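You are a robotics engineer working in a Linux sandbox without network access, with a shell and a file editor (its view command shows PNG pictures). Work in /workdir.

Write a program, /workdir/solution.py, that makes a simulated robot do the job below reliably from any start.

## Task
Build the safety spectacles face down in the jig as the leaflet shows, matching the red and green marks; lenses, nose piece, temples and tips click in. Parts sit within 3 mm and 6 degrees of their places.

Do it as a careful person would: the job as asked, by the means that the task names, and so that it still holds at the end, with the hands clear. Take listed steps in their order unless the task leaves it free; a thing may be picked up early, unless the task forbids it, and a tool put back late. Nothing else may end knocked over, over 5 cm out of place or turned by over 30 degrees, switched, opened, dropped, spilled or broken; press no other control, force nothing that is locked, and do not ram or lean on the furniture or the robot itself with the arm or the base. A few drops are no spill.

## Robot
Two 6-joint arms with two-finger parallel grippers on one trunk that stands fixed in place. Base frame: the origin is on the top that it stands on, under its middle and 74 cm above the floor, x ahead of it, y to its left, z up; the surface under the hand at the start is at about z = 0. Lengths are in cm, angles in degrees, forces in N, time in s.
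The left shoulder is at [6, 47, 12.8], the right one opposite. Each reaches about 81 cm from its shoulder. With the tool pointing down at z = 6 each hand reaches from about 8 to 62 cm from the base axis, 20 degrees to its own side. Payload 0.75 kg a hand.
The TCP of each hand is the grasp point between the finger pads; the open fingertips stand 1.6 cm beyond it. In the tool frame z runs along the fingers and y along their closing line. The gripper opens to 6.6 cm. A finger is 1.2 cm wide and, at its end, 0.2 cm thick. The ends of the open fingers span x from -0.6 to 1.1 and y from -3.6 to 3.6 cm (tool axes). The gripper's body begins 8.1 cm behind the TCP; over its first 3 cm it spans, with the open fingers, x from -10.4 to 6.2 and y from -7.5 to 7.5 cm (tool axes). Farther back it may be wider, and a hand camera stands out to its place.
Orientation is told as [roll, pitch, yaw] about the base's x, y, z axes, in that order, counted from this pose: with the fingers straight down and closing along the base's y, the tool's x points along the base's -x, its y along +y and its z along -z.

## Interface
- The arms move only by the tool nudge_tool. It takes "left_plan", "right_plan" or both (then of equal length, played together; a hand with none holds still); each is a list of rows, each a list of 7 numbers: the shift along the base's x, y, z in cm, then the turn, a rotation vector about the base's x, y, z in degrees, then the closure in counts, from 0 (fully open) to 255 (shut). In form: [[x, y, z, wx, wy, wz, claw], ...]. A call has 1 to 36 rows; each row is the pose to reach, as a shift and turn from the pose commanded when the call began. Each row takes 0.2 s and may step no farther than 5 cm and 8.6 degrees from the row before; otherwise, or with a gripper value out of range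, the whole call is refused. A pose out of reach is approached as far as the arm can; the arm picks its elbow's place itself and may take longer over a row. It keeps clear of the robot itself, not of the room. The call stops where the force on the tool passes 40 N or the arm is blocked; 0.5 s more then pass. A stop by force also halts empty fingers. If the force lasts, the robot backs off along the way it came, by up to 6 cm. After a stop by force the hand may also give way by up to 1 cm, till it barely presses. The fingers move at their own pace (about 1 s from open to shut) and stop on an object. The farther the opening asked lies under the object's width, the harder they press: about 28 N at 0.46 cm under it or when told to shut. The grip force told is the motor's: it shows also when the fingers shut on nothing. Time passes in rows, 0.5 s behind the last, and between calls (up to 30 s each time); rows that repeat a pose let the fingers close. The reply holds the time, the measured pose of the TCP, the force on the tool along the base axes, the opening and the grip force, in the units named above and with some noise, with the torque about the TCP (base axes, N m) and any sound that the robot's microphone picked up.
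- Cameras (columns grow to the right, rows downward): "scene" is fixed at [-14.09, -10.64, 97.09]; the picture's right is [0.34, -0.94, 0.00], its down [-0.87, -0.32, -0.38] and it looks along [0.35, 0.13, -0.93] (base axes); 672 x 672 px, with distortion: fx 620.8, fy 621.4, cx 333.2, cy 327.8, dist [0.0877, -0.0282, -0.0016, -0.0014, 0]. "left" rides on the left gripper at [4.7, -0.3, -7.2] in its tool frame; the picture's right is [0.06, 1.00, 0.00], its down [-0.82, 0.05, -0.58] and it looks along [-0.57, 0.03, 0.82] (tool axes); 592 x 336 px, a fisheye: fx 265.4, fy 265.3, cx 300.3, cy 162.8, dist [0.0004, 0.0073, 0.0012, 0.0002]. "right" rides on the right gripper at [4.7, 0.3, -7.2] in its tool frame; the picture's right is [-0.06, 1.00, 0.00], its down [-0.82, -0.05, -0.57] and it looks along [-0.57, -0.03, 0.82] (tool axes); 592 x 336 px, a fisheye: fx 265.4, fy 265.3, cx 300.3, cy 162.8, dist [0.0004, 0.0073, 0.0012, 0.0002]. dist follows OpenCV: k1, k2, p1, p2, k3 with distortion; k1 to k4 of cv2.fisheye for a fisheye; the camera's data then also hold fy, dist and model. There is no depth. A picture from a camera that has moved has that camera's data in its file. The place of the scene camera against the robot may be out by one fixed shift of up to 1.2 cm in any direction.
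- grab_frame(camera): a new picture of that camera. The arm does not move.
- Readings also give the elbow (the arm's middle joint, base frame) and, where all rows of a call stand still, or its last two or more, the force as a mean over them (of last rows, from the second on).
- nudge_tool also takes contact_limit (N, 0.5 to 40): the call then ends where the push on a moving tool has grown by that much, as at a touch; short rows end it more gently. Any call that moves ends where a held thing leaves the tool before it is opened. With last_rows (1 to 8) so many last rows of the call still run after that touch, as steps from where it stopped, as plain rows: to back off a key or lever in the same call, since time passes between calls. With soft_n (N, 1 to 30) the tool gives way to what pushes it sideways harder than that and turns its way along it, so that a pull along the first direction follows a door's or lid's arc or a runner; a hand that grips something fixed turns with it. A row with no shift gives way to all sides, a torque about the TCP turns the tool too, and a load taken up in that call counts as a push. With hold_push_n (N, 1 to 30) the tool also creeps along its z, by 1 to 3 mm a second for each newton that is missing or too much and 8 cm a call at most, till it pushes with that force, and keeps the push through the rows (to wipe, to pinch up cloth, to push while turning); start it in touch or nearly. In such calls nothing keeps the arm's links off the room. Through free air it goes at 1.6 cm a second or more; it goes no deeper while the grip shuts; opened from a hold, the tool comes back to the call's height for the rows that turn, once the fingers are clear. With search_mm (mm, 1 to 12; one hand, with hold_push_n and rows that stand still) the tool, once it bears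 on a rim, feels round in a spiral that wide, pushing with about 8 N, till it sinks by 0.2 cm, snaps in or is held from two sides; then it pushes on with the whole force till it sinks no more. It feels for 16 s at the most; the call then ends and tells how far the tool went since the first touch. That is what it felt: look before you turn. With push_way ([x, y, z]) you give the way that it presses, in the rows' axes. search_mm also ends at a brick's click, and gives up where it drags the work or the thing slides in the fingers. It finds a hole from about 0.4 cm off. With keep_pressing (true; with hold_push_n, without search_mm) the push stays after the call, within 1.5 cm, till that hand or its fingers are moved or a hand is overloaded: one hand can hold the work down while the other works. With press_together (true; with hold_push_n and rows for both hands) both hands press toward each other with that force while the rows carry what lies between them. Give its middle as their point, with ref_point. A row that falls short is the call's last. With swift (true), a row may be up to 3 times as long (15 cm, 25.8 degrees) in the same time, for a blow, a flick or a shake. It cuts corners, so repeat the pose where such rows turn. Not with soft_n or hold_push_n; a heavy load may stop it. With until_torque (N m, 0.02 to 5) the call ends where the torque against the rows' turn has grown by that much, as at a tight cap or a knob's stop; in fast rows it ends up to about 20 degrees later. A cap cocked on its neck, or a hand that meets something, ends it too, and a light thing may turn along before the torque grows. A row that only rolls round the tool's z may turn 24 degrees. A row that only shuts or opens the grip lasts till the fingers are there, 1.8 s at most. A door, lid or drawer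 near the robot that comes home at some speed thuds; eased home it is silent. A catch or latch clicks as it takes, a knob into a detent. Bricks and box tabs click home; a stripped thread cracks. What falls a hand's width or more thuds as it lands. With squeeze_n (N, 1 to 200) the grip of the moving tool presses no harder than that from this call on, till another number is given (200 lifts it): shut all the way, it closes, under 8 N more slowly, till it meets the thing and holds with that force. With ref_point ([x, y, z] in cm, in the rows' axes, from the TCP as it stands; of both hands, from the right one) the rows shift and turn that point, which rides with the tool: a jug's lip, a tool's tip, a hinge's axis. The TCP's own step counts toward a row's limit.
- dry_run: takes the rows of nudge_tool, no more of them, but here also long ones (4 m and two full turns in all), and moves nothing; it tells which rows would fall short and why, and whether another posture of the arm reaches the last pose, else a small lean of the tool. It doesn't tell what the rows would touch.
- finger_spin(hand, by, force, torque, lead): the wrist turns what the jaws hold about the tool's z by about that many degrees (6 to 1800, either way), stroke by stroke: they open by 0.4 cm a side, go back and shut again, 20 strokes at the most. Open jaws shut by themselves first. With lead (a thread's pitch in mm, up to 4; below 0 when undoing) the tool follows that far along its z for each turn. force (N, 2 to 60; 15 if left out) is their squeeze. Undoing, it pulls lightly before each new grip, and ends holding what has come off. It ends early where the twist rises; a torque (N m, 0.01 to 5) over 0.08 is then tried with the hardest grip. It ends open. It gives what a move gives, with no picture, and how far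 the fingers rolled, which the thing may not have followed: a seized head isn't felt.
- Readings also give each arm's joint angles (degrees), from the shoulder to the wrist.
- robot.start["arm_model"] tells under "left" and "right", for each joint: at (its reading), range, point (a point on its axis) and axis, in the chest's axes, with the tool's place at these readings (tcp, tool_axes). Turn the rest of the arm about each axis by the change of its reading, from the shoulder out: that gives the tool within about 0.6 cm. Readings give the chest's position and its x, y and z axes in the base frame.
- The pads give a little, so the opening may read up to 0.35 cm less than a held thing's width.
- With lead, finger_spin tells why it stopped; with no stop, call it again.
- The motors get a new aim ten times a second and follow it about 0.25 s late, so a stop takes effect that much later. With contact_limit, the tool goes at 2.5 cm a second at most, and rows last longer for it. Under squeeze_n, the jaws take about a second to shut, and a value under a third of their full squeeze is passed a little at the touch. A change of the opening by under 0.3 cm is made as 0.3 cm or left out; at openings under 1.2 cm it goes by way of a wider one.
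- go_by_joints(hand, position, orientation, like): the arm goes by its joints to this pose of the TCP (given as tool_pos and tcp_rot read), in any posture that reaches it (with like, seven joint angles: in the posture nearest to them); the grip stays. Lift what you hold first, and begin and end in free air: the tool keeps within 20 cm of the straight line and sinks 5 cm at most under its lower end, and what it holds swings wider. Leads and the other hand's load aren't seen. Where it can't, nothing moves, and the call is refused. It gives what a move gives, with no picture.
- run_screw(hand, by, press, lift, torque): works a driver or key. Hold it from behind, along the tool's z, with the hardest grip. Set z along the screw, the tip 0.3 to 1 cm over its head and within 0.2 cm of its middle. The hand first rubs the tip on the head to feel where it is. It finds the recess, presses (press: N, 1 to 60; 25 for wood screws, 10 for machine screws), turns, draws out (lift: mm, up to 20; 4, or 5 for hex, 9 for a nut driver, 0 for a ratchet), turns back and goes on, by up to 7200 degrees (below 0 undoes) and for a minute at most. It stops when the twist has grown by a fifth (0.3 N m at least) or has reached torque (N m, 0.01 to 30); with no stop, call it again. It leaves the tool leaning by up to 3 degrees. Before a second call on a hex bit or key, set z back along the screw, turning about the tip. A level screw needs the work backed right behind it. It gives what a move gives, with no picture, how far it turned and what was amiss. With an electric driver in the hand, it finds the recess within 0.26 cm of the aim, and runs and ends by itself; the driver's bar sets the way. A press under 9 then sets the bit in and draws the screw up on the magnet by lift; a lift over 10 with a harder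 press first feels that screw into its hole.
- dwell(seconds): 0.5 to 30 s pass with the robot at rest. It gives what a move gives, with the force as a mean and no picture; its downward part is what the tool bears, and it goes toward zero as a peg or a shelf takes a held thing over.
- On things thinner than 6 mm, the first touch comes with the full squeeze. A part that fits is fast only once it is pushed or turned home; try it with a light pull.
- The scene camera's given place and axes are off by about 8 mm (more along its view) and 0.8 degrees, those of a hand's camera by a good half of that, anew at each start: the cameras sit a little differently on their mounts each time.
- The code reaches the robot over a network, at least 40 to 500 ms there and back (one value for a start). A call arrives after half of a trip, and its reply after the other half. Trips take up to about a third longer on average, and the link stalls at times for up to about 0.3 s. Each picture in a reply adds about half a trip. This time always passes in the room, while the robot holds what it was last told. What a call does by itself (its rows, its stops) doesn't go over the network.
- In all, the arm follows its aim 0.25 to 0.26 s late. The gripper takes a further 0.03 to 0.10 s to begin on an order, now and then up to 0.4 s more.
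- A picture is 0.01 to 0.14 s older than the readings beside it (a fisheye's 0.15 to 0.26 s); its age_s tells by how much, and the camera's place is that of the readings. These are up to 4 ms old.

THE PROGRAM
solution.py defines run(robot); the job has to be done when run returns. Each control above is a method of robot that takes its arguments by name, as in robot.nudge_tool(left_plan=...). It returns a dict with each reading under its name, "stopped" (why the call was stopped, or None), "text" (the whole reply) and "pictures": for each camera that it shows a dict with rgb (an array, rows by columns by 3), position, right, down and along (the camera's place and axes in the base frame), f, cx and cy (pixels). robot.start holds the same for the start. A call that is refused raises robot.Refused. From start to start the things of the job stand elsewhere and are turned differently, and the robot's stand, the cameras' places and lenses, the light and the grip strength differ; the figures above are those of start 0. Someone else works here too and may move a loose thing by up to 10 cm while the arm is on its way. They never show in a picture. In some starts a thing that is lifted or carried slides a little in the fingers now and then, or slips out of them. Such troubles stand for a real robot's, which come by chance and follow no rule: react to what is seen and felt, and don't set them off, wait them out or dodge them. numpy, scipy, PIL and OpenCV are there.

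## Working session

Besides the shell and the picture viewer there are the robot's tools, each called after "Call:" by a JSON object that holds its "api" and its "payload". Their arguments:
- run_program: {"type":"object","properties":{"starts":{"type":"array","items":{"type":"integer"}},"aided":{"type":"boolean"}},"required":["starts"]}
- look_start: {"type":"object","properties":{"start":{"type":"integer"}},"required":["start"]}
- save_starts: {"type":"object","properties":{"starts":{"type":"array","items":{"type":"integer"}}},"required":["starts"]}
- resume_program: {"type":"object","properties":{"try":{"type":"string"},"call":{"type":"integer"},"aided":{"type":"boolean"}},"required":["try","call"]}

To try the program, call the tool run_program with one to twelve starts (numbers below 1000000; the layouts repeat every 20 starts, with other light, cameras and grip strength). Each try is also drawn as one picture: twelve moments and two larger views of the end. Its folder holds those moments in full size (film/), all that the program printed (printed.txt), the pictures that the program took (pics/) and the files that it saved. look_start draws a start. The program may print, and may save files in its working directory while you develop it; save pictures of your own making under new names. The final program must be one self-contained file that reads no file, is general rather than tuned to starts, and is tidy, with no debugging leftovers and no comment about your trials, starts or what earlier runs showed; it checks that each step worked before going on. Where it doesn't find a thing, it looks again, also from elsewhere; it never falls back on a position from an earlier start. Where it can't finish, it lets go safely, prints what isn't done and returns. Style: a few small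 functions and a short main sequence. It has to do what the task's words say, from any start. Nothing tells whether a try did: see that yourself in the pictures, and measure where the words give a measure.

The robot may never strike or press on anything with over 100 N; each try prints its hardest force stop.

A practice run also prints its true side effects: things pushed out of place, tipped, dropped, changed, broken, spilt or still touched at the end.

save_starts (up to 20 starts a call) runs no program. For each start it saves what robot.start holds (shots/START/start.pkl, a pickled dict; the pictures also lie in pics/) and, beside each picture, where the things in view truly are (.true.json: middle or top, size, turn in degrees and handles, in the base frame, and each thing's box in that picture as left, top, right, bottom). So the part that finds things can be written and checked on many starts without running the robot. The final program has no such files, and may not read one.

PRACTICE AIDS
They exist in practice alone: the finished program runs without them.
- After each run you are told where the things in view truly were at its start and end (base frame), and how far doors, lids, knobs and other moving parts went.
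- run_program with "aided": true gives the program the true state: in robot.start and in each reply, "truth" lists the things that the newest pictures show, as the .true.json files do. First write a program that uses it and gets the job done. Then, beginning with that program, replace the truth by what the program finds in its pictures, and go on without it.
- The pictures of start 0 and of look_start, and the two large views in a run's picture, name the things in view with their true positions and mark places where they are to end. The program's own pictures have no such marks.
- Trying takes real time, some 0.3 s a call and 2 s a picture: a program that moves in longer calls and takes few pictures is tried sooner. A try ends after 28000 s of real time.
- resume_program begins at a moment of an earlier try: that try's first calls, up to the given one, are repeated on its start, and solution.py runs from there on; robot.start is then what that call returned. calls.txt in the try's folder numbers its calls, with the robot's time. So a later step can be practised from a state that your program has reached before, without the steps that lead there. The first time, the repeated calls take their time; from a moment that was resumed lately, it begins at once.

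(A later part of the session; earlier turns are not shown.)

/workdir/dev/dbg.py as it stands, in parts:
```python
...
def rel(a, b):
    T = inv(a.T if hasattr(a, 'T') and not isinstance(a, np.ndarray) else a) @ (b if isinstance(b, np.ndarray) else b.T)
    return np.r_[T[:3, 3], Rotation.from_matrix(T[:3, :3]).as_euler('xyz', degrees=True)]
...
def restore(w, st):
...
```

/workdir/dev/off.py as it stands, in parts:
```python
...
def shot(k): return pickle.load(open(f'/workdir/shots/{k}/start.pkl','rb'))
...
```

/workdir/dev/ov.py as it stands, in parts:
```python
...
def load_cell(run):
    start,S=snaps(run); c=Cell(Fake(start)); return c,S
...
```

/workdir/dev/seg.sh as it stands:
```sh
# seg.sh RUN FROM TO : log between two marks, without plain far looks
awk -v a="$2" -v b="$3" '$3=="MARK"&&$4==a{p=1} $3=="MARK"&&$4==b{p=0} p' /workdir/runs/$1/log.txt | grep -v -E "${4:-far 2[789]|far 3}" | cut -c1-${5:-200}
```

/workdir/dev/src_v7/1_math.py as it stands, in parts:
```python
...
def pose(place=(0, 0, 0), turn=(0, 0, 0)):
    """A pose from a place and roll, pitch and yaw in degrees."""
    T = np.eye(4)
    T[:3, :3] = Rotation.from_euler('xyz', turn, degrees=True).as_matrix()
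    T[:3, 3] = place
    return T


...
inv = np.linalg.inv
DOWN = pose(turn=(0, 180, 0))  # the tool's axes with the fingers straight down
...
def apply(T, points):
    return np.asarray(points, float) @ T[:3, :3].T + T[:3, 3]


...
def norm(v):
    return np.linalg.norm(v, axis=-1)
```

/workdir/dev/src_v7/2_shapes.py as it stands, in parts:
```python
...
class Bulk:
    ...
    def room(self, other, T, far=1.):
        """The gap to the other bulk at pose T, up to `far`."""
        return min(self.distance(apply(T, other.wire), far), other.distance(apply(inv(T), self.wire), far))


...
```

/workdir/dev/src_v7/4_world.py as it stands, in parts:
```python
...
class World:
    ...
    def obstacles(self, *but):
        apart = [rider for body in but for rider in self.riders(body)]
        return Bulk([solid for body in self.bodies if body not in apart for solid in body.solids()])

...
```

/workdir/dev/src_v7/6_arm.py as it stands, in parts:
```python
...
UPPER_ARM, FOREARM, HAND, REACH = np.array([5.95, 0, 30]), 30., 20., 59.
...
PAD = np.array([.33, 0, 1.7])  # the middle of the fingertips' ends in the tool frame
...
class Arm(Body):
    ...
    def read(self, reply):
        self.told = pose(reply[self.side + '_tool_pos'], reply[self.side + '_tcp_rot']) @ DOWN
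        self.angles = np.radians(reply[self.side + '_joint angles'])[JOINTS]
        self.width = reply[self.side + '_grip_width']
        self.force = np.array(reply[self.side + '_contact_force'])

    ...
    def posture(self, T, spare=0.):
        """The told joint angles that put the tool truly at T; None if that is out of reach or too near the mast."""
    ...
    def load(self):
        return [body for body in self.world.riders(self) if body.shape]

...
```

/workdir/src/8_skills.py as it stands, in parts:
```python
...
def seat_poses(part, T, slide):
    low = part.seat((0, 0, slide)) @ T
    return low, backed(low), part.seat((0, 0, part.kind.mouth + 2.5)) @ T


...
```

View /tmp/a.png

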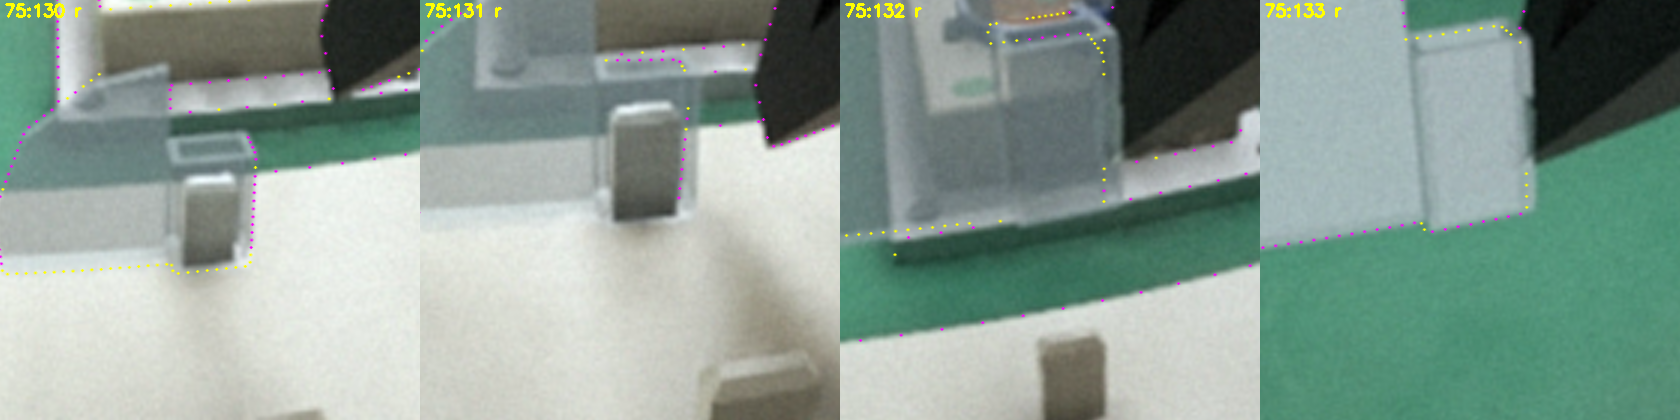

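```bash
cd /workdir; export OMP_NUM_THREADS=1 OPENBLAS_NUM_THREADS=1; cat dev/ov.py | head -12; cat > /tmp/t.py <<'E'
exec(open('/workdir/dev/ov.py').read().split("if __name__")[0])
c,S=load_cell('035_start75'); D=restore(c.world,S[132][4]); p=D['red side shield']; hand=D['right hand']
obs=c.world.obstacles(*c.hands); G=inv(p.T)@hand.T; print(rel(np.eye(4),G@pose(PAD)@DOWN))
for slide in (2.5,4.5,6.5):
  for T in seat_poses(p,G,slide):
    q=hand.posture(T,-5); print(slide,None if q is None else np.degrees(q).round(),hand.posture(T) is not None,'room %.2f'%obs.room(hand.housing,T,3),'span %.1f'%norm(apply(T,(0,0,-HAND))-hand.shoulder))
import collections
mx=[]
for d in sorted(glob.glob('/workdir/runs/03[1-5]_*')):
    try: C=pickle.load(open(d+'/calls.pkl','rb'))
    except Exception: continue
    A=np.array([c_[3][s+'_joint angles'] for c_ in C if 'left_joint angles' in c_[3] for s in ('left','right')])[:,[0,1,3,4,5,6]]; mx.append(np.r_[A.min(0),A.max(0)])
mx=np.array(mx); print(mx[:,:6].min(0),mx[:,6:].max(0)); print(np.sort(mx[:,8]).round())
print(shot(0)['arm_model']['right']['range'])
E
python /tmp/t.py
```

```text
exec(open('/workdir/dev/off.py').read())
def load_cell(run):
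    start,S=snaps(run); c=Cell(Fake(start)); return c,S
if __name__=='__main__':
    run=sys.argv[1]; cols=int(sys.argv[2]); s=float(sys.argv[3]); crop=[int(x*s) for x in eval(sys.argv[4])] if sys.argv[4]!='-' else None
    c,S=load_cell(run); ims=[]
    for a in sys.argv[5:]:
        k=int(a.strip('br')); pic,cam,names,before,after=S[k]; D=restore(c.world,before if 'b' in a else after); v=View(pic)
        im=overlay(c.world,v,D[cam],s,[c.overhead] if 'r' in a else None)
        if crop: im=im[crop[1]:crop[3],crop[0]:crop[2]]
        if v.fisheye: im=im[::-1,::-1].copy()
        cv2.putText(im,a+' '+cam[0],(4,16),0,.55,(0,255,255),2); ims.append(im)
[ -1.26   0.34   0.98   3.69 -38.56  87.58]
2.5 [ 62.  44.  57.  27.  48. -40.] True room 1.86 span 55.9
2.5 [ 61.  39.  59.  27.  51. -39.] True room 2.23 span 55.5
2.5 [ 61.  44.  37.  22.  67. -30.] False room 3.00 span 59.1
4.5 [ 62.  43.  54.  26.  51. -38.] True room 3.00 span 56.4
4.5 [ 61.  39.  56.  26.  54. -37.] True room 2.68 span 56.1
4.5 [ 61.  44.  37.  22.  67. -30.] False room 3.00 span 59.1
6.5 [ 61.  43.  51.  25.  54. -36.] True room 3.00 span 57.0
6.5 [ 61.  38.  52.  25.  57. -36.] True room 3.00 span 56.8
6.5 [ 61.  44.  37.  22.  67. -30.] False room 3.00 span 59.1
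[ -53.1  -49.1   16.7  -91.2  -36.4 -175.7] [141.1  53.8 160.9 144.1 121.9 166.4]
[137. 137. 140. 142. 143. 144. 144. 144. 144. 144. 145. 145. 146. 146. 147. 147. 147. 147. 149. 150. 150. 151. 151. 151. 152. 152. 153. 154. 154. 154. 154. 154. 155. 155. 155. 155. 155. 155. 156.
 156. 156. 156. 156. 156. 158. 159. 160. 160. 160. 161.]
[[-175.0, 175.0], [-104.0, 70.0], [0.0, 0.0], [2.0, 178.0], [-175.0, 175.0], [-105.0, 126.0], [-175.0, 175.0]]
```

```bash
cd /workdir; sed -n '/def stand_shape/,/^def /p' src/2_shapes.py; sed -n '/^class Bulk/,/^def /p' src/2_shapes.py; cat src/3_view.py | sed -n '1,100p'
```

```text
def stand_shape():
    """The robot's mast and the feet of its arms."""
    solids = [disc(5.5, (0, 3), (0, 0)), disc(3.5, (0, 60), (0, 0))]
    for y in (-47, 47):
        solids += [disc(11.5, (0, 2), (6, y)), disc(7, (0, 16), (6, y))]
    return Shape([('finger', solid, 0) for solid in solids])


def frame_shape():
class Bulk:
    """Shapes at their poses, taken together to tell how near other things come."""

    def __init__(self, solids):
        most = max(shape.planes.shape[1] for shape, _ in solids)
        self.planes = np.vstack([np.pad(shape.planes, ((0, 0), (0, most - shape.planes.shape[1]), (0, 0)), 'edge') @ inv(T)
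                                 - (0, 0, 0, shape.berth) for shape, T in solids])
        self.centres = np.vstack([apply(T, shape.centres) for shape, T in solids])
        self.radii = np.concatenate([shape.radii + shape.berth for shape, _ in solids])
        self.wire = np.vstack([apply(T, shape.wire) for shape, T in solids])

    def distance(self, points, far):
        point, solid = np.nonzero(cdist(points, self.centres) < self.radii + far)
        return np.einsum('pfk,pk->pf', self.planes[solid], np.c_[points, np.ones(len(points))][point]).max(1).min(initial=far)

    def room(self, other, T, far=1.):
        """The gap to the other bulk at pose T, up to `far`."""
        return min(self.distance(apply(T, other.wire), far), other.distance(apply(inv(T), self.wire), far))


def box(xs, ys, zs, at=(0, 0)):

# ---------------------------------------------------------------- pictures

class View:
    """One picture with its lens model; T is the camera's pose as the robot tells it."""

    def __init__(self, picture):
        self.f = np.array([picture['f'], picture.get('fy', picture['f'])], float)
        self.centre = np.array([picture['cx'], picture['cy']], float)
        self.dist = np.array(picture.get('dist', np.zeros(5)), float)
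        self.fisheye = picture.get('model') == 'fisheye'
        self.T = pose_from_axes(picture['position'], [picture['right'], picture['down'], picture['along']])
        self.rgb = cv2.GaussianBlur(np.asarray(picture['rgb'], np.float32), (0, 0), .6)
        self.size = np.array(self.rgb.shape[1::-1])

    def stretch(self, r):
        """How far out in the picture a ray lies, against how far out it would without distortion."""
        k = self.dist
        return np.polyval([*k[3::-1], 1] if self.fisheye else [k[4], k[1], k[0], 1], np.minimum(r, 1.5) ** 2)

    def project(self, points):
        """The pixels of points in the camera's frame."""
        r, z = norm(points[..., :2]) + 1e-12, points[..., 2]
        out = np.arctan2(r, z) if self.fisheye else r / np.maximum(z, 1e-3)
        return points[..., :2] * (out * self.stretch(out) / r)[..., None] * self.f + self.centre

    def rays(self, pixels):
        flat = (pixels - self.centre) / self.f
        seen = out = norm(flat) + 1e-12
        for _ in range(6):
            out = seen / self.stretch(out)
        angle = out if self.fisheye else np.arctan(out)
        return np.c_[flat * (np.sin(angle) / seen)[:, None], np.cos(angle)]

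    def shows(self, pixels):
        inside = ((pixels > 4) & (pixels < self.size - 5)).all(-1)
        return inside & (norm(pixels - self.centre) < 285) if self.fisheye else inside

    def cast(self, scene, eye, pixels):
        """Depth and looks of what the scene, a list of (shape, pose), shows at these pixels."""
        rays = self.rays(pixels) @ eye[:3, :3].T
        depth, label = np.full(len(rays), np.inf), np.zeros(len(rays), int)
        for shape, T in scene:
            own_depth, own_label = shape.cast(apply(inv(T), eye[:3, 3]), rays @ T[:3, :3], T[2, :3])
            label = np.where(own_depth < depth, own_label, label)
            depth = np.minimum(depth, own_depth)
        return depth, label

    def edges(self, shape, T, scene, eye):
        """The samples on the shape's edges that should show: point, normal in the picture, change of looks, weight."""
        facing = np.einsum('nsk,nk->ns', shape.normals, apply(inv(T), eye[:3, 3]) - shape.points) > 0
        up = shape.normals @ T[2, :3] > .6
        i = np.nonzero((facing[:, 0] != facing[:, 1]) | (facing.all(1) & (up[:, 0] != up[:, 1])))[0]
        to_camera = inv(eye) @ T
        i = i[self.shows(self.project(apply(to_camera, shape.points[i])))]
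        points, spans = apply(to_camera, shape.points[i]), shape.spans[i] @ to_camera[:3, :3].T
        pixels = self.project(points)
        along = self.project(points + spans / 2) - self.project(points - spans / 2)
        length = norm(along) + 1e-12
        across = along[:, ::-1] * [-1, 1] / length[:, None]
        probes = np.vstack([pixels + s * across for s in (-.05, .05, -1.6, 1.6)])
        depth, label = (a.reshape(4, -1) for a in self.cast(scene, eye, probes))
        change = LOOKS[label[1]] - LOOKS[label[0]]
        own = label // 2 == shape.edge_materials[i]
        good = own[:2].any(0) & (depth[:2].min(0) > norm(points) - .12) & (norm(change) > .24)
        good &= (norm(LOOKS[label[:2]] - LOOKS[label[2:]]) < .2).all(0)
        good &= (own | (label // 2 != MATERIALS.index('finger')) | (depth > norm(points) + .6)).all(0)
        good &= (shape.edge_materials[i] != MATERIALS.index('clear')) | (depth.max(0) < 70)  # the room's looks are unknown
        good &= ~((shape.points[i, 2] == -.01) & (shape.spans[i, 2] == 0))  # a foot's edge lies in its own shadow
        return shape.points[i][good], across[good], change[good], np.minimum(length[good] / 5, 1)

    def locate(self, pixels, across, change, reach):
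        """How far along each normal the picture shows that change of looks, and how clearly (0 to 1)."""
        offsets = np.arange(-2 * round(reach) - 2, 2 * round(reach) + 3) / 2
        profile = 0
        for aside in (-.8, 0, .8):
            at = (pixels + aside * across[:, ::-1] * [1, -1])[:, None] + offsets[:, None] * across[:, None]
            profile = profile + cv2.remap(self.rgb, at.astype(np.float32), None, cv2.INTER_LINEAR,
                                          borderMode=cv2.BORDER_REPLICATE) / 3
        looks, offsets, n = features(profile), offsets[1:-1], np.arange(len(pixels))
        match = np.einsum('nsk,nk->ns', looks[:, 2:] - looks[:, :-2], change) / (change ** 2).sum(1)[:, None]
        peak = (match[:, 1:-1] >= match[:, :-2]) & (match[:, 1:-1] > match[:, 2:])
        score = peak * np.minimum(match[:, 1:-1], .3) * np.exp(-.5 * (offsets[1:-1] / (reach + .5)) ** 2)
        k = score.argmax(1) + 1
        clear = (score.max(1) > 0) * (match[n, k] > .07) * np.minimum(match[n, k] / .2, 1)
        slope = profile[:, 2:] - profile[:, :-2]
        steepness = np.einsum('nsk,nk->ns', slope, slope[n, k])
        near = np.clip(k[:, None] + np.arange(-2, 3), 1, len(offsets) - 2)
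        k = near[n, steepness[n[:, None], near].argmax(1)]
        before, middle, after = (steepness[n, k + d] for d in (-1, 0, 1))
        return offsets[k] + np.clip((before - after) / np.minimum(before - 2 * middle + after, -1e-9) / 4, -.5, .5), clear

    def contrast(self, pixels, across, change, blur):
        """For each set of pixels, how well the blurred picture shows the changes of looks there (1: fully)."""
        looks = cv2.GaussianBlur(features(self.rgb), (0, 0), blur)
        ahead, behind = (cv2.remap(looks, (pixels + s * blur * across).astype(np.float32), None, cv2.INTER_NEAREST)
                         for s in (1, -1))
        match = np.einsum('tnk,nk->tn', ahead - behind, change) / (change ** 2).sum(1) / .68
        return (match.clip(-.3, 1) * self.shows(pixels)).mean(1)
```

View /workdir/runs/035_start75/film.png

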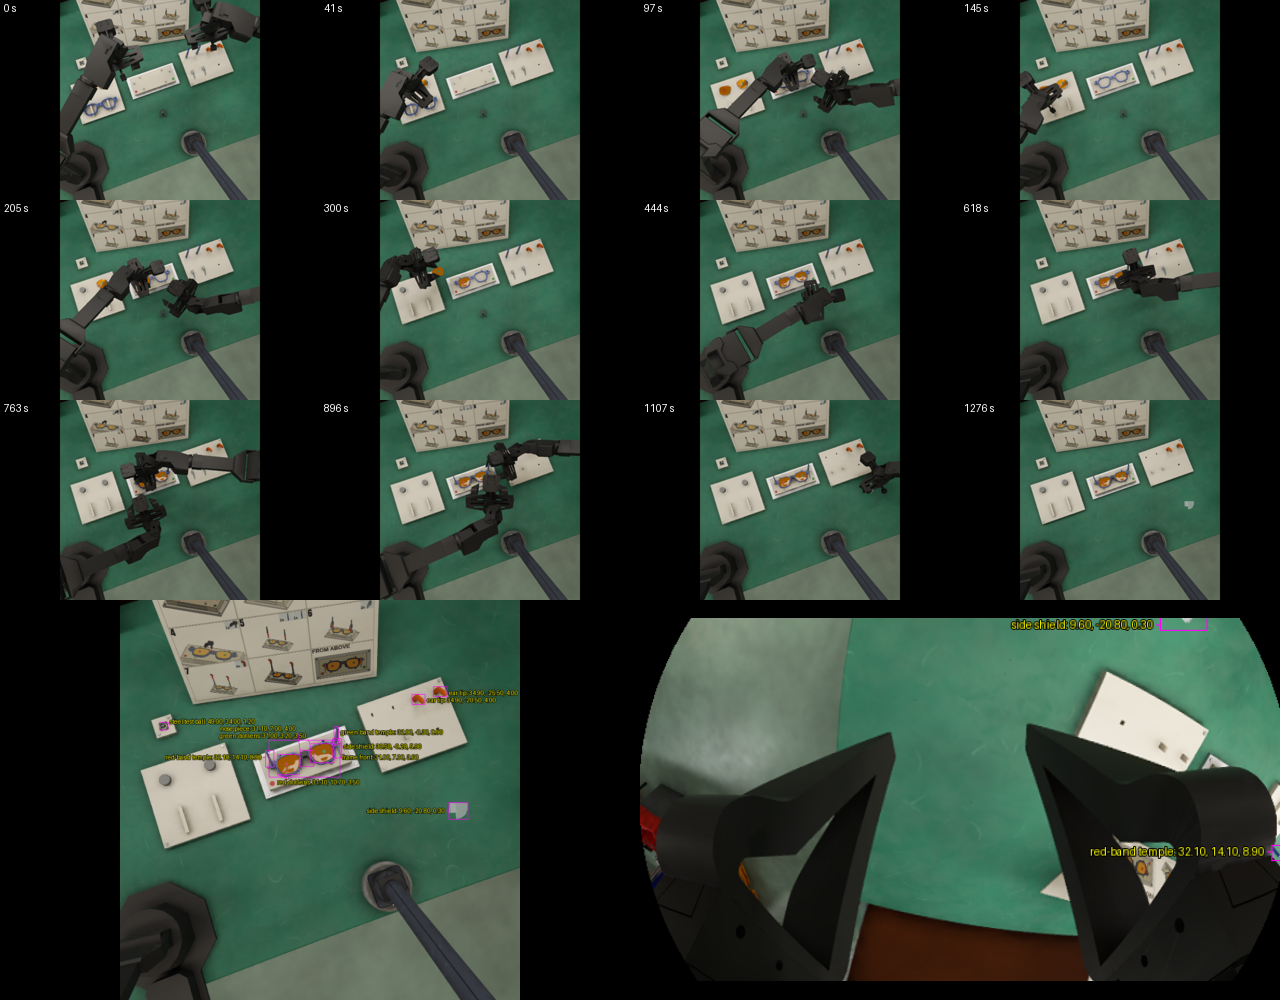

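```bash
cd /workdir; sh dev/seg.sh 035_start63 nospie0 gretem0 'face|look .* 0.0s|sink' 220 | head -48; echo; sh dev/seg.sh 035_start70 grelen0 nospie0 'face|look .* 0.0s|sink|recover|END' 220 | head -64
```

```text
 270   486 MARK nospie0
 274   499    look 78 s 0.1s ben:0.99 
 276   506    look 79 r 0.4s ben:0.98 
 279   516    look 80 r 0.5s ben:0.98 
 282   526    look 81 r 0.5s ben:0.97 fra:0.68 
 282   526   recognise (array([ 32.95, -34.69,   0.66, -55.36,  17.62, 170.85]), '0.65') nospie [ -3.75 -30.09  -2.21  -0.01  -0.1    0.32] (err [-7.08  6.65  0.81] tilt 38 yaw 94.0 z 1.0)
 285   536    look 97 r 0.5s ben:0.98 greshi:0.54 
 285   536   recognise (array([ 32.88, -34.69,   0.58, -41.56,   6.51, 178.31]), '0.76') nospie [ -3.75 -30.09  -2.21  -0.01  -0.1    0.32] (err [-7.06  6.64  0.81] tilt 38 yaw 94.0 z 1.0)
 285   536   examine True nospie [  1.49 -36.52  -2.99 -37.28   7.05 179.74] (err [-0.11 -0.1   0.04] tilt 38 yaw 94.0 z 1.0) [ 34.15 -34.9    0.5 ]
 291   562    look 118 r 1.8s ben:0.98 fra:0.90 nospie:0.44  |nospie moved [ 0.04  0.09 -0.07 -3.29 -0.49 -2.59]
 291   562   take TROUBLE it is not where it was
 291   562 TROUBLE nose piece it is not where it was
 291   562 END nospie False [  1.49 -36.55  -3.04 -40.79   5.02 177.85] (err [-0.1  -0.18 -0.05] tilt 38 yaw 94.0 z 1.0) frame [-0.03  0.06  0.04  0.01  0.1  -0.33] (err [-0.07 -0.17  0.  ] tilt 0 yaw -90.0 z 3.6)
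 291   562   recover nospie [  1.49 -36.55  -3.04 -40.79   5.02 177.85] (err [-0.1  -0.18 -0.05] tilt 38 yaw 94.0 z 1.0)
 291   562 MARK nospie1
 295   578    look 119 s 0.1s ben:0.99 
 299   588    look 120 r 0.5s ben:0.97 
 302   597    look 121 r 0.5s ben:0.96 redshi:0.46 
 306   614    look 122 r 0.7s ben:0.95 fra:0.72 redlen:0.47 
 306   614   recognise (array([ 32.94, -34.64,   0.57, -46.45,  12.34, 175.66]), '0.68') nospie [  1.48 -36.55  -3.04 -40.79   5.01 177.84] (err [-0.1  -0.18 -0.06] tilt 38 yaw 94.0 z 1.0)
 306   614   examine True nospie [  1.52 -36.52  -3.01 -39.61   9.55 178.04] (err [-0.09 -0.14  0.06] tilt 38 yaw 94.0 z 1.0) [ 34.21 -34.81   0.52]
 312   640    look 132 r 1.5s ben:0.99 fra:0.95 nospie:0.38  |nospie moved [ 0.01  0.03  0.03 -3.17 -0.02 -1.96]
 312   640   take TROUBLE it is not where it was
 312   640 TROUBLE nose piece it is not where it was
 312   640 END nospie False [  1.55 -36.59  -3.02 -42.83   8.25 176.49] (err [-0.07 -0.25  0.  ] tilt 38 yaw 94.0 z 1.0) frame [-0.03  0.06  0.04  0.01  0.1  -0.34] (err [-0.06 -0.17 -0.01] tilt 0 yaw -90.0 z 3.6)
 312   640   recover nospie [  1.55 -36.59  -3.02 -42.83   8.25 176.49] (err [-0.07 -0.25  0.  ] tilt 38 yaw 94.0 z 1.0)
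 312   640 MARK nospie2
 316   655    look 133 s 0.1s ben:0.99 
 320   665    look 134 r 0.5s ben:0.97 
 323   674    look 135 r 0.4s ben:0.96 redshi:0.47 
 327   690    look 136 r 0.7s ben:0.95 fra:0.80 redlen:0.51 grelen:0.48 
 327   690   recognise (array([ 33.  , -34.73,   0.56, -34.37,   4.28, 179.45]), '0.72') nospie [  1.55 -36.59  -3.02 -42.85   8.25 176.47] (err [-0.07 -0.26 -0.  ] tilt 38 yaw 94.0 z 1.0)
 327   690   examine True nospie [  1.51 -36.56  -2.98 -38.48   7.76 179.74] (err [-0.08 -0.14  0.06] tilt 38 yaw 94.0 z 1.0) [ 34.24 -34.8    0.5 ]
 333   716    look 152 r 1.7s ben:1.00 fra:0.91 nospie:0.45  |nospie moved [-0.01 -0.02 -0.01 -2.83 -0.21 -1.92]
 333   716   take TROUBLE it is not where it was
 333   716 TROUBLE nose piece it is not where it was
 333   716 END nospie False [  1.53 -36.6   -2.99 -41.34   6.37 178.38] (err [-0.07 -0.23  0.01] tilt 38 yaw 94.0 z 1.0) frame [-0.03  0.06  0.04  0.    0.1  -0.34] (err [-0.05 -0.16 -0.01] tilt 0 yaw -90.0 z 3.6)
 333   716   recover nospie [  1.53 -36.6   -2.99 -41.34   6.37 178.38] (err [-0.07 -0.23  0.01] tilt 38 yaw 94.0 z 1.0)
 333   716 MARK nospie3
 337   731    look 153 s 0.1s ben:0.99 
 341   741    look 154 r 0.5s ben:0.98 
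 344   750    look 155 r 0.5s ben:0.96 redshi:0.52 
 348   766    look 156 r 0.7s ben:0.95 fra:0.86 redlen:0.36 
 348   766   recognise (array([ 33.  , -34.67,   0.62, -44.84,  11.24, 174.92]), '0.68') nospie [  1.52 -36.6   -2.99 -41.35   6.36 178.37] (err [-0.07 -0.23  0.01] tilt 38 yaw 94.0 z 1.0)
 348   766   examine True nospie [  1.53 -36.54  -2.97 -39.46   8.46 178.29] (err [-0.08 -0.15  0.06] tilt 38 yaw 94.0 z 1.0) [ 34.24 -34.82   0.48]
 354   794    look 169 r 1.6s ben:0.98 fra:0.96 nospie:0.36  |nospie moved [ 0.1  -0.02  0.02 -2.53  0.03 -2.04]
 354   794   take TROUBLE it is not where it was
 354   794 TROUBLE nose piece it is not where it was

 150   268 MARK grelen0
 154   276    look 48 l 0.3s ben:0.93 fra:0.96 
 157   284    look 49 l 0.5s ben:0.95 
 160   296    look 50 l 0.5s ben:0.95 fra:0.94 gretip:0.55 
 160   296   recognise (array([ 37.62,  24.95,   2.03, -19.9 ,  -6.05,   3.03]), '0.97') grelen [ 5.85 23.71 -0.74 -0.02 -0.14  0.44] (err [-0.27 -3.26  0.55] tilt 17 yaw -89.0 z 2.3)
 160   296   examine True grelen [  6.29  26.84  -1.29 -17.11  -2.45   1.4 ] (err [ 0.23 -0.06  0.  ] tilt 17 yaw -89.0 z 2.3) [37.1  21.82  2.57]
 164   305    look 66 l 0.6s ben:0.94 fra:0.97 grelen:0.97  |grelen moved [ 0.06  0.03  0.02 -0.74  0.14  0.77]
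 166   307    look 67 l 0.5s ben:0.90 fra:0.95 grelen:0.95  |grelen moved [-0.01  0.    0.03  0.19 -0.09 -0.03]
 170   312    go True 4 [ 0.05 -0.08  0.06  0.13 -0.29 -0.43] [-1. -0. -2.]
 175   317    look 68 l 0.6s ben:0.87 fra:0.93 grelen:0.90  |grelen moved [-0.01 -0.12  0.06 -0.16 -0.72 -0.4 ] |fra moved [ 0.01 -0.04 -0.01 -0.04 -0.06  0.04]
 175   317   take grelen [  6.61  26.65   2.43 -17.84  -2.95   1.75] (err [ 0.25 -0.15  0.02] tilt 17 yaw -90.0 z 6.0) inhand [ 0.1   0.03 -0.06  0.61  0.08 -0.85] grip left direct w3.89 open 5.3 [ -0.   -0.    0.3   0. 
 176   322    !! None stopped in row 12 (left hand): the held thing left the tool; the commanded pose is now the measured one
 176   322 TROUBLE green lens it slipped out of the fingers
 180   326 MARK grelen1
 184   334    look 69 l 0.4s ben:0.87 fra:0.96 
 186   341    look 70 l 0.4s ben:0.86 fra:0.95 
 188   348    look 71 l 0.2s ben:0.90 fra:0.96 
 188   348   recognise (array([ 36.02,  16.82,   1.15, -13.95, -23.91, 120.36]), '0.93') grelen [  6.88  19.6    4.7  -13.86   0.06  -1.26] (err [2.1  0.87 6.98] tilt 33 yaw 29.0 z 1.3)
 188   348   examine True grelen [  4.98  18.66  -2.26 -19.06 -26.31 128.05] (err [ 0.19 -0.14  0.01] tilt 33 yaw 29.0 z 1.3) [38.05 17.7   3.  ]
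 192   358    look 87 l 0.1s ben:1.00 grelen:0.94  |grelen moved [ 0.   -0.05 -0.   -0.34  0.22 -0.03]
 195   361    look 88 l 0.1s ben:1.00 grelen:0.85  |grelen moved [ 0.    0.03  0.   -0.39  0.1   0.05]
 198   365    go False 3 [-0.3   0.27 -0.71 -0.62 -0.2   0.04] [-5.  6. -1.]
 203   372   take TROUBLE the fingers missed it
 203   372 TROUBLE green lens the fingers missed it
 203   372 MARK grelen2
 206   375    look 89 l 0.2s ben:1.00 grelen:0.87  |grelen moved [ 0.03 -0.07 -0.08  0.05 -0.07  1.09]
 208   377    look 90 l 0.1s ben:1.00 grelen:0.85  |grelen moved [-0.01  0.04  0.03 -0.36  0.23 -0.22]
 214   384    go False 6 [-0.53  0.52 -0.94 -1.75  0.07  1.12] [-4.  5. -0.]
 219   392   take TROUBLE the fingers missed it
 219   392 TROUBLE green lens the fingers missed it
 219   392 MARK grelen3
 222   395    look 91 l 0.2s ben:1.00 grelen:0.91  |grelen moved [ 0.01 -0.01 -0.02 -0.22  0.13 -0.62]
 224   397    look 92 l 0.1s ben:1.00 grelen:0.94  |grelen moved [ 0.01  0.04  0.04  0.01  0.13 -0.07]
 230   404    go False 6 [-0.54  0.55 -1.04 -1.54  0.09  0.02] [-4.  6. -0.]
 235   412   take TROUBLE the fingers missed it
 235   412 TROUBLE green lens the fingers missed it
 235   412 MARK grelen4
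 238   414    look 93 l 0.2s ben:1.00 grelen:0.92  |grelen moved [ 0.04 -0.01 -0.06  0.01 -0.44  0.77]
 241   417    look 94 l 0.1s ben:1.00 grelen:0.85  |grelen moved [ 0.02  0.05  0.06  0.32  0.18 -0.32]
 244   421    go False 3 [-0.57  0.49 -1.4  -0.93 -0.27  0.09] [-3.  6. -0.]
 249   429   take TROUBLE the fingers missed it
 249   429 TROUBLE green lens the fingers missed it
 249   429 MARK grelen5
 252   432    look 95 l 0.2s ben:1.00 grelen:0.97  |grelen moved [-0.03 -0.02 -0.06 -0.95 -0.04 -0.88]
 256   436    look 96 l 0.1s ben:1.00 grelen:0.91  |grelen moved [0.02 0.02 0.01 0.01 0.08 0.06]
 259   439    go False 3 [-0.41  0.08 -1.18 -0.22  0.13 -0.67] [-4.  6. -0.]
 264   447   take TROUBLE the fingers missed it
 264   447 TROUBLE green lens the fingers missed it
 264   447 MARK grelen6
 267   450    look 97 l 0.2s ben:1.00 grelen:0.98  |grelen moved [-0.02 -0.02 -0.    0.74 -0.5   0.3 ]
 269   452    look 98 l 0.1s ben:0.98 grelen:0.92  |grelen moved [ 0.04  0.    0.05 -0.06  0.3   0.03]
 271   455    go False 2 [ 0.05  0.15 -0.64  0.64 -0.17 -0.09] [-4.  4.  3.]
 276   460    look 99 l 0.1s ben:1.00 grelen:0.89  |grelen moved [-0.01  0.02 -0.05 -1.71 -1.44  0.44] |fra moved [ 0.03 -0.01 -0.01 -0.14 -0.06  0.  ]
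 276   460   take grelen [  4.95  18.91   1.47 -22.81 -27.37 129.34] (err [ 0.16 -0.   -0.07] tilt 35 yaw 28.0 z 5.1) inhand [0.03 0.06 0.03 1.73 1.46 0.53] grip left direct w3.89 open 4.6 [ -0.   -0.    0.3   0.   -5.  
 285   492    look 100 l 0.3s ben:1.00 fra:0.99 grelen:0.83  |grelen moved [-0.    0.04 -0.01  1.17  0.74 -0.01] |fra moved [ 0.01  0.06  0.03  0.03 -0.   -0.16]
 286   492    look 101 r 0.5s ben:0.89 fra:0.91 redlen:0.48 grelen:0.93  |grelen moved [-0.07 -0.06 -0.01  0.66  1.2   0.11] |fra moved [-0.1  -0.08 -0.07 -0.02  0.44 -0.05]
 295   502    look 102 l 0.3s ben:1.00 fra:0.97 grelen:0.73  |grelen moved [ 0.    0.01 -0.01 -0.26  0.11 -0.06] |fra moved [-0.01 -0.01  0.02  0.    0.03  0.  ]
 296   502    look 103 r 0.5s ben:0.89 fra:0.84 redlen:0.47 grelen:0.85  |grelen moved [0.02 0.01 0.04 0.16 0.02 0.02] |fra moved [ 0.02  0.01  0.04  0.13 -0.11 -0.01]
 308   516   hover grelen [-0.02  0.02  0.48 -1.06 -0.36 -0.65] (err [-0.08 -0.03  0.06] tilt 1 yaw -92.0 z 4.0)
 309   517   lay l w3.75 grelen [-0.06  0.04  0.4  -1.07 -0.36 -0.56] (err [-0.12 -0.01  0.08] tilt 1 yaw -92.0 z 3.9)
 311   518    look 104 l 0.3s ben:1.00 fra:0.93 grelen:0.91 redshi:0.18  |grelen moved [ 0.    0.   -0.01 -0.2  -0.02 -0.13] |fra moved [-0.01  0.01  0.05  0.07 -0.    0.05]
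 312   518    look 105 r 0.4s ben:0.88 fra:0.84 redlen:0.37 grelen:0.97  |grelen moved [-0.02  0.   -0.03  0.07  0.03 -0.01] |fra moved [-0.02  0.01 -0.02  0.03  0.02 -0.  ]
 317   525    look 106 l 0.3s ben:0.97 fra:0.98 grelen:1.00 greshi:0.54  |fra moved [-0.09  0.   -0.09 -0.02 -0.03  0.  ] |grelen moved [-0.12  0.02 -0.07 -0.72  0.12 -0.42]
 318   525    look 107 r 0.4s ben:0.92 fra:0.88 redlen:0.20 grelen:1.00  |fra moved [ 0.03  0.02  0.01  0.02 -0.03  0.01] |grelen moved [ 0.03  0.01  0.   -0.11  0.03 -0.01]
```

```bash
cd /workdir; sh dev/seg.sh 035_start61 nospie0 gretem0 'face|look .* 0.0s' 240 | tail -n +8 | head -60; cat src/5_find.py
```

```text
 295   457    look 87 r 0.1s nospie:0.67 
 295   457    look 88 r 0.1s nospie:0.54 
 295   457    look 90 r 0.1s nospie:0.39 
 295   457   examine True nospie [  -7.91   -7.71   -3.05    1.75   12.67 -168.22] (err [ 0.03 -0.04  0.1 ] tilt 6 yaw 101.0 z 1.1) [24.6  -0.66  0.36]
 303   491    look 97 l 0.3s ben:1.00 nospie:0.90  |nospie moved [ 0.11 -0.02  0.01 -0.45 -3.07 -0.8 ]
 309   496    look 98 l 0.2s ben:1.00 nospie:0.86  |nospie moved [-0.14  0.01  0.11 -0.04 -0.98  0.12]
 311   498    go True 2 [ 0.01 -0.01 -0.   -0.12  0.19  0.24] [-1.  3.  1.]
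 316   502    look 99 l 0.8s ben:1.00 nospie:0.35  |nospie moved [ 0.05 -0.01  0.07  0.01 -0.02 -0.05] |fra moved [-0.04  0.02  0.07 -0.08  0.02 -0.02]
 316   502   take nospie [  -7.94   -7.79    0.44    0.96    8.4  -169.35] (err [-0.04  0.06  0.12] tilt 6 yaw 100.0 z 4.5) inhand [ 0.12  0.01  0.11 -0.01  0.2   0.29] grip left direct w1.52 open 2.9 [  0.2  -0.    0.3   0.  -10.    0. ]
 325   527    look 100 l 1.4s ben:0.96 fra:0.96 nospie:0.44  |nospie moved [-0.05 -0.02 -0.09  0.06 -2.49  0.6 ] |fra moved [ 0.09  0.03 -0.22  0.13 -0.29 -0.06]
 326   527    look 101 r 1.3s ben:0.93 fra:0.81 nospie:0.67  |nospie moved [-0.08  0.1   0.02 -0.09  0.8  -0.02] |fra moved [-0.12  0.1   0.06  0.03  0.08 -0.05]
 332   535     sink 5 off [ 0.13 -0.13  0.01] F [ 2. -2.  2.] lead [-0.23  0.   -1.63]
 335   537     sink 3 off [-0.05  0.01 -0.02] F [-0. -1.  2.] lead [-0.19  0.08 -1.75]
 336   537    look 102 l 0.3s ben:0.94 fra:0.91 nospie:0.84  |nospie moved [-0.01  0.03 -0.05 -0.52  1.08 -0.88] |fra moved [ 0.02 -0.02  0.12 -0.12 -0.11  0.1 ]
 337   537    look 103 r 1.0s ben:0.93 fra:0.85 nospie:0.83  |nospie moved [-0.07  0.02 -0.38  0.1  12.31  0.01] |fra moved [-0.01  0.02  0.04  0.02 -0.02  0.01]
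 338   540     sink 1 off [-0.18  0.07 -0.03] F [-0.  0.  2.] lead [-0.08  0.05 -1.72]
 338   540   hover nospie [-0.21  0.11  0.74 -0.38 13.81 -1.09] (err [-0.06  0.03 -0.11] tilt 0 yaw -91.0 z 5.1)
 343   544     sink 5 off [ 0.03  0.02 -0.03] F [-2.  2.  2.] lead [ 0.11 -0.04 -0.02]
 343   544   plug l w1.48 nospie [-0.    0.07  0.14 -0.38 13.81 -1.01] (err [ 0.05  0.09 -0.11] tilt 1 yaw -91.0 z 4.5)
 350   549    look 104 l 0.3s ben:0.99 fra:0.94 nospie:0.86  |nospie moved [  0.07  -0.01   0.33   0.3  -11.43  -0.3 ] |fra moved [ 0.   -0.01 -0.02 -0.07 -0.2  -0.28]
 351   549    look 105 r 0.7s ben:0.97 fra:0.76 nospie:0.73  |nospie moved [-0.14  0.01  0.16 -0.04 -0.75 -0.06] |fra moved [-0.01  0.02  0.04 -0.01 -0.04 -0.03]
 357   556     sink 5 off [ 0.01  0.   -0.1 ] F [-4.  5.  0.] lead [ 0.11  0.   -1.92]
 359   558     sink 1 off [ 0.09 -0.15  0.03] F [ 3. -6. -1.] lead [-0.02  0.25 -0.69]
 360   558    look 106 l 0.4s ben:0.95 fra:0.95 nospie:0.86  |nospie moved [ 0.04  0.01  0.01  0.26 -0.31  0.1 ] |fra moved [ 0.01  0.03 -0.03  0.06  0.11 -0.01]
 361   558    look 107 r 1.2s ben:0.91 fra:0.87 nospie:0.72  |nospie moved [-0.05  0.   -0.32 -0.02  7.07 -0.14] |fra moved [-0.01  0.    0.01  0.01 -0.01  0.03]
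 373   569     sink 12 off [-0.02  0.1  -0.08] F [ 4. -6.  0.] lead [-0.24  0.02 -0.82]
 373   569   hover nospie [-0.05  0.15  0.69 -0.25  6.91  0.06] (err [-0.07  0.05 -0.06] tilt 1 yaw -90.0 z 4.9)
 383   577     sink 10 off [ 0.02 -0.04  0.08] F [ 1. -5.  8.] lead [ 0.16  0.33 -0.86]
 391   584    !! snap None
 391   584     sink 8 off [ 0.02 -0.13  0.28] F [-1. -1. 18.] lead [ 0.17  0.69 -2.4 ]
 391   584   plug l w1.50 nospie [-0.01 -0.09 -0.22 -2.72  5.61 -0.82] (err [-0.04 -0.06 -0.09] tilt 0 yaw -90.0 z 4.0)
 397   590    look 108 l 1.1s ben:0.96 fra:0.94  |fra moved [-0.04  0.16  0.45  2.17 -2.38  0.29]
 398   590    look 109 r 0.4s ben:0.90 fra:0.83  |fra moved [ 0.01 -0.    0.   -0.1   0.04 -0.04]
 398   590   leave nospie [ 0.01 -0.    0.02 -0.02  0.57  0.24] (err [ 0.02  0.08 -0.02] tilt 3 yaw -90.0 z 4.4)
 398   590 END nospie True [ 0.01 -0.    0.02 -0.02  0.57  0.24] (err [ 0.02  0.08 -0.02] tilt 3 yaw -90.0 z 4.4) frame [ 0.02  0.3   0.34  2.27 -2.09 -0.03] (err [ 0.07  0.24 -0.05] tilt 3 yaw -90.0 z 3.9)
 398   590 MARK fra1
 404   604    look 110 l 0.4s ben:0.95 fra:0.94  |fra moved [ 0.02  0.05 -0.17  0.15 -0.35  0.02]
 406   606    look 111 l 0.4s ben:0.95 fra:0.91  |fra moved [ 0.05  0.   -0.08  0.06 -0.06  0.06]
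 408   608    go True 2 [-0.05 -0.   -0.06  0.16 -0.18 -0.14] [-1.  4.  4.]
 413   612    look 112 l 0.7s ben:0.99 fra:0.97  |fra moved [-0.08 -0.03 -0.05 -2.49  1.51 -0.28]
 413   612   take fra [-0.13  0.13  3.66 -0.16 -1.01 -0.44] (err [ 0.12  0.3  -0.14] tilt 0 yaw -90.0 z 7.3) inhand [-0.   -0.07 -0.03 -2.12 -1.71  0.06] grip left direct w1.52 open 2.9 [ 1.2 -0.   0.9 -0.  -9.4  0.2]
 420   628    look 113 l 0.4s ben:0.99 fra:0.98  |fra moved [-0.    0.    0.    0.28  0.07  0.15]
 421   628    look 114 r 0.4s ben:0.79 fra:0.84  |fra moved [ 0.15 -0.06  0.01  0.21  0.6  -0.17]
 426   634     sink 4 off [-0.1   0.03 -0.13] F [ 2. -6. -1.] lead [0.02 0.03 1.31]
 430   637     sink 4 off [ 0.02  0.08 -0.08] F [ 3. -4.  0.] lead [ 0.05 -0.03  0.9 ]
 431   637    look 115 l 0.4s ben:0.92 fra:0.93  |fra moved [ 0.01  0.   -0.01  0.12 -0.26  0.07]
 432   637    look 116 r 0.4s ben:0.77 fra:0.81  |fra moved [ 0.02  0.01 -0.01 -0.03  0.06  0.04]
 448   651     sink 16 off [0.03 0.03 0.01] F [ 1. -3.  1.] lead [0.2  0.19 0.24]
 448   651   hover fra [ 0.03  0.03  0.86 -0.98 -0.49  0.06] (err [ 0.1   0.23 -0.04] tilt 1 yaw -90.0 z 4.4)
 452   654     sink 4 off [ 0.08 -0.03  0.71] F [0. 0. 2.] lead [-0.13 -0.08 -0.34]
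 452   654   lay l w1.50 fra [ 0.08 -0.03  0.71 -1.27 -0.69 -0.1 ] (err [0.05 0.27 0.01] tilt 1 yaw -90.0 z 4.2)
 454   655    look 117 l 0.4s ben:0.92 fra:0.94  |fra moved [ 0.    0.   -0.01  0.25 -0.27  0.09]
 455   655    look 118 r 0.5s ben:0.75 fra:0.84  |fra moved [ 0.01 -0.02 -0.01 -0.02  0.29 -0.  ]
 460   661    look 119 l 0.4s ben:0.97 fra:0.92  |fra moved [-0.01 -0.07  0.15  0.06 -0.54  0.07]
 461   661    look 120 r 0.4s ben:0.79 fra:0.88  |fra moved [ 0.01  0.01  0.02 -0.09  0.59 -0.05]
 461   661   leave fra [ 0.03 -0.04  0.03 -0.04  0.06  0.03] (err [ 0.1   0.25 -0.07] tilt 0 yaw -90.0 z 3.6)
 461   661 END fra True [ 0.03 -0.04 -0.    0.    0.    0.03] (err [ 0.1   0.25 -0.1 ] tilt 0 yaw -90.0 z 3.6) frame [ 0.03 -0.04 -0.    0.    0.    0.03] (err [ 0.1   0.25 -0.1 ] tilt 0 yaw -90.0 z 3.6)


# ---------------------------------------------------------------- loose parts

RANGES = {  # of the features, once a picture is balanced on the table's mat
    'blue': ((0, -1, .22), (6, .1, 2)), 'amber': ((4.3, .05, -3), (6, 1, -.45)), 'orange': ((4.2, .2, -2), (6, 1, -.3)),
    'grey': ((0, -.26, -.25), (5.15, .12, .22)), 'clear': ((4.9, -.42, -.12), (5.75, .05, .18)),
    'red': ((4.3, .3, -.4), (6, 2, .4)), 'green': ((4.4, -2, -1), (6, -.2, .1))}
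ALIKE = {'blue': ['blue'], 'amber': ['amber', 'orange'], 'orange': ['amber', 'orange', 'red'],
         'grey': ['grey', 'finger', 'post', 'pin', 'hole'], 'clear': ['clear', 'metal', 'post', 'pin']}
OTHER = {'red': 'green', 'green': 'red'}


def balanced(view, label):
    """The picture's features, with the mat brought to its usual looks, and where it shows just what the labels say."""
    looks, plain = features(view.rgb), np.zeros(label.shape, bool)
    for region in (label == k for k in np.nonzero(np.bincount(label.ravel()) > 1500)[0]):
        off = looks[region] - np.median(looks[region], 0)
        tint = norm(off[:, 1:])
        plain[region] = (tint < np.clip(2.2 * np.median(tint), .02, .15)) & (abs(off[:, 0]) < .45)
    mat = looks[(label == 0) & (looks[..., 1] < -.3)]
    return looks + LOOKS[0] - (np.median(mat, 0) if len(mat) else LOOKS[0]), plain


class Sighting:
    """What a picture says about a lost part: for it where its colour shows unaccounted for, against it where all is plain."""

    def __init__(self, world, view, camera, part):
        self.view, self.camera, self.eye, material = view, camera, camera.T, part.kind.material
        self.memory = world.remember()
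        pixels = np.indices(view.size // 2).T * 2 + .5
        depth, label = (a.reshape(pixels.shape[:2]).repeat(2, 0).repeat(2, 1)
                        for a in view.cast(world.scene(), camera.T, pixels.reshape(-1, 2)))
        alike = np.isin(label // 2, [MATERIALS.index(m) for m in ALIKE[material] + ['print']]) | (depth > 150)
        if material in ('grey', 'clear'):  # so are shaded sides, and borders where colours mix
            alike |= (label % 2 == 1) | (label != np.roll(label, (1, 1), (0, 1)))
        alike = binary_dilation(alike, iterations=2)
        looks, plain = balanced(view, label)
        shown = {name: cv2.inRange(looks, *limits) > 0 for name, limits in RANGES.items()}
        own = binary_opening(shown[material] & ~alike & ~plain, np.ones((2, 2)))
        marked, foreign = (shown[part.colour], shown[OTHER[part.colour]]) if part.kind in (LENS, TEMPLE) else (False, False)
        inside, self.patches = np.zeros_like(own), []
        count, blobs = cv2.connectedComponents(np.uint8(binary_dilation(own, iterations=9 if part.kind in (LENS, TEMPLE) else 2)))
        for blob in (own & (blobs == k) for k in range(1, count)):
            pixels, far = np.argwhere(blob)[:, ::-1], np.median(depth[blob]) - .7
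            hull = cv2.fillConvexPoly(np.uint8(blob), cv2.convexHull(pixels), 1) > 0
            inside |= hull & (part.kind in (LENS, TEMPLE))
            place, size = apply(self.eye, far * view.rays(pixels.mean(0)[None])[0]), len(pixels) * (far / view.f[0]) ** 2 / part.kind.area
            mistaken = (hull & foreign & ~plain).sum() > 4 * (hull & marked).sum() + len(pixels) / 100
            if .1 < size < 4 and (abs(place - (26, 0, 0)) < (32, 56, 6)).all() and not mistaken:
                self.patches.append((place, abs(np.log(size))))
        evidence = np.select([own, alike & shown[material], plain, binary_erosion(inside, iterations=3) & foreign,
                              binary_dilation(inside)], [1, 0, -1, -25, .7], -.4)
        self.maps = np.dstack([evidence, (inside & marked) - .2, depth.clip(0, 200)]).astype(np.float32)

    def dot(self, part):
        """If the part is a lens that faces the camera: whether its dot shows."""
        T = inv(self.eye) @ part.T
        if part.kind is LENS and T[:3, 2] @ T[:3, 3] < -.55 * norm(T[:3, 3]):
            x, y = np.int32(self.view.project(apply(T, part.model.centres[1])))
            return (self.maps[y - 8:y + 9, x - 8:x + 9, 1] > 0).sum() > 8

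    def places(self, near, within):
        """Where patches of the part's colour lie, those of a likely size and near that place first."""
        ranked = sorted(self.patches, key=lambda patch: patch[1] + 3 * norm(patch[0] - near) / within)
        return [place for place, _ in ranked if norm(place - near) < within]


class Window:
    """A sighting redrawn as a coarse pinhole picture about a place, for trying outlines on."""

    def __init__(self, sighting, part, place):
        eye, cell = sighting.eye, (part.kind.area / 250) ** .5
        self.line = place - eye[:3, 3]
        self.side, self.f = int((4 * part.radius + 4) / cell), norm(self.line) / cell
        self.from_base = inv(pose_from_axes(eye[:3, 3], Rotation.align_vectors([(0, 0, 1)], [self.line])[0].as_matrix()))
        rays = np.dstack([(np.indices((self.side,) * 2).T + .5 - self.side / 2) / self.f, np.ones((self.side,) * 2)])
        pixels = sighting.view.project(rays @ (self.from_base @ eye)[:3, :3])
        blurred = cv2.GaussianBlur(sighting.maps, (0, 0), .3 * sighting.view.f[0] / self.f)
        maps = cv2.remap(blurred, np.float32(pixels), None, cv2.INTER_LINEAR) * sighting.view.shows(pixels)[..., None]
        self.evidence, self.marked, self.depth = maps.reshape(-1, 3).T
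        self.depth /= norm(rays).ravel()

    def cells(self, poses, points):
        """For each pose the cells that the points fall in; negative for points behind or in a known thing."""
        x, y, z = np.float32(self.from_base[:3] @ poses).swapaxes(0, 1) @ np.float32([*points.T, np.ones(len(points))])
        column, row = (np.int32(a * np.float32(self.f) / z + self.side / 2).clip(1, self.side - 1) for a in (x, y))
        cells = row * self.side + column
        return np.where(self.depth[cells] > z - .2, cells, -cells)

    def support(self, poses, points, evidence):
        """For each pose: the evidence in the cells that the points cover, and how many those are."""
        cells = np.sort(self.cells(poses, points))
        fresh = np.diff(cells, prepend=0) != 0
        return (np.where(cells > 0, evidence[cells], np.float32(-.2)) * fresh).sum(1), fresh.sum(1)


def recognise(part, sightings, place, random):
    """The poses near that place in which the part's outline is best borne out, each with how well.

    Many poses are drawn where the pictures agree on the part's colour, and the best are improved by ever smaller steps.
    A step holds a turn, a shift, and a small shift of its own for each picture.
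    """
    points, materials = part.model.fill()
    middle, marks = points.mean(0), np.isin(materials, [MATERIALS.index(m) for m in SIDES])
    points, windows = points - middle, [Window(sighting, part, place) for sighting in sightings]

    def rate(turns, shifts):
        poses, total, area = np.tile(np.eye(4), (len(turns), 1, 1)), 0, 0
        poses[:, :3, :3] = turns.as_matrix()
        for window, own in zip(windows, shifts[:, 1:].swapaxes(0, 1)):
            poses[:, :3, 3] = shifts[:, 0] + own
            support, count = window.support(poses, points, window.evidence)
            facing = (poses[:, :3, 2] @ window.line < 0) | (part.kind is not LENS)
            total += support + 4 * facing * window.support(poses, points[marks], window.marked)[0] - count * norm(own) ** 2
            area += count
        return total + area * (.03 * poses[:, 2, 2] - .03 * (shifts[:, 0, 2] - place[2])), total / area

    seeds = place * (1, 1, 0) + random.uniform((-1, -1, 0), (1, 1, 1.4), (400000, 3)) * (part.radius + 3)
    likely = sum(np.where(cells > 0, w.evidence[cells], -.5) for w in windows for cells in w.cells(np.eye(4)[None], seeds))
    turns, shifts = Rotation.random(6000, random), np.zeros((6000, len(windows) + 1, 3))
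    shifts[:, 0] = random.choice(seeds[np.argsort(-likely.clip(None, .6 * len(windows)))[:300]], (6000, 2)).mean(1)
    shifts[:, 0] -= turns.apply(random.choice(points, 6000)) * random.uniform(0, .6, (6000, 1))
    best = np.argsort(-rate(turns, shifts)[0])[:120]
    scale = np.array([(points.var(0).sum() - points.var(0) + .3) ** -.5, .4 + .3 * points.std(0), *[(.15,) * 3] * len(windows)])
    for size in .35 * .87 ** np.arange(15):
        turns, shifts, each = turns[best], shifts[best], np.repeat(np.arange(len(best)), 16)
        steps = random.normal(0, size * scale, (len(each), *scale.shape))
        steps[:, 1] = turns[each].apply(steps[:, 1])
        scores = rate(turns[each] * Rotation.from_rotvec(steps[:, 0]), shifts[each] + steps[:, 1:])[0]
        steps = steps[np.argsort(-scores.reshape(-1, 16))[:, :4] + np.arange(0, len(each), 16)[:, None]].mean(1)
        turns, shifts = turns * Rotation.from_rotvec(steps[:, 0]), shifts + steps[:, 1:]
        scores, shares = rate(turns, shifts)
        best = np.argsort(-scores)
        twins = np.tril(abs(turns[best].as_quat() @ turns[best].as_quat().T) > .99, -1).sum(1)
        best = best[twins <= 10 * size][:int(.85 * len(best)) + 1]
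    return [(pose_from_axes(shifts[k, 0], turns[k].as_matrix().T) @ pose(-middle), shares[k])
            for k in best[:5] if shares[k] > .1 and scores[k] > .75 * scores.max()]
```

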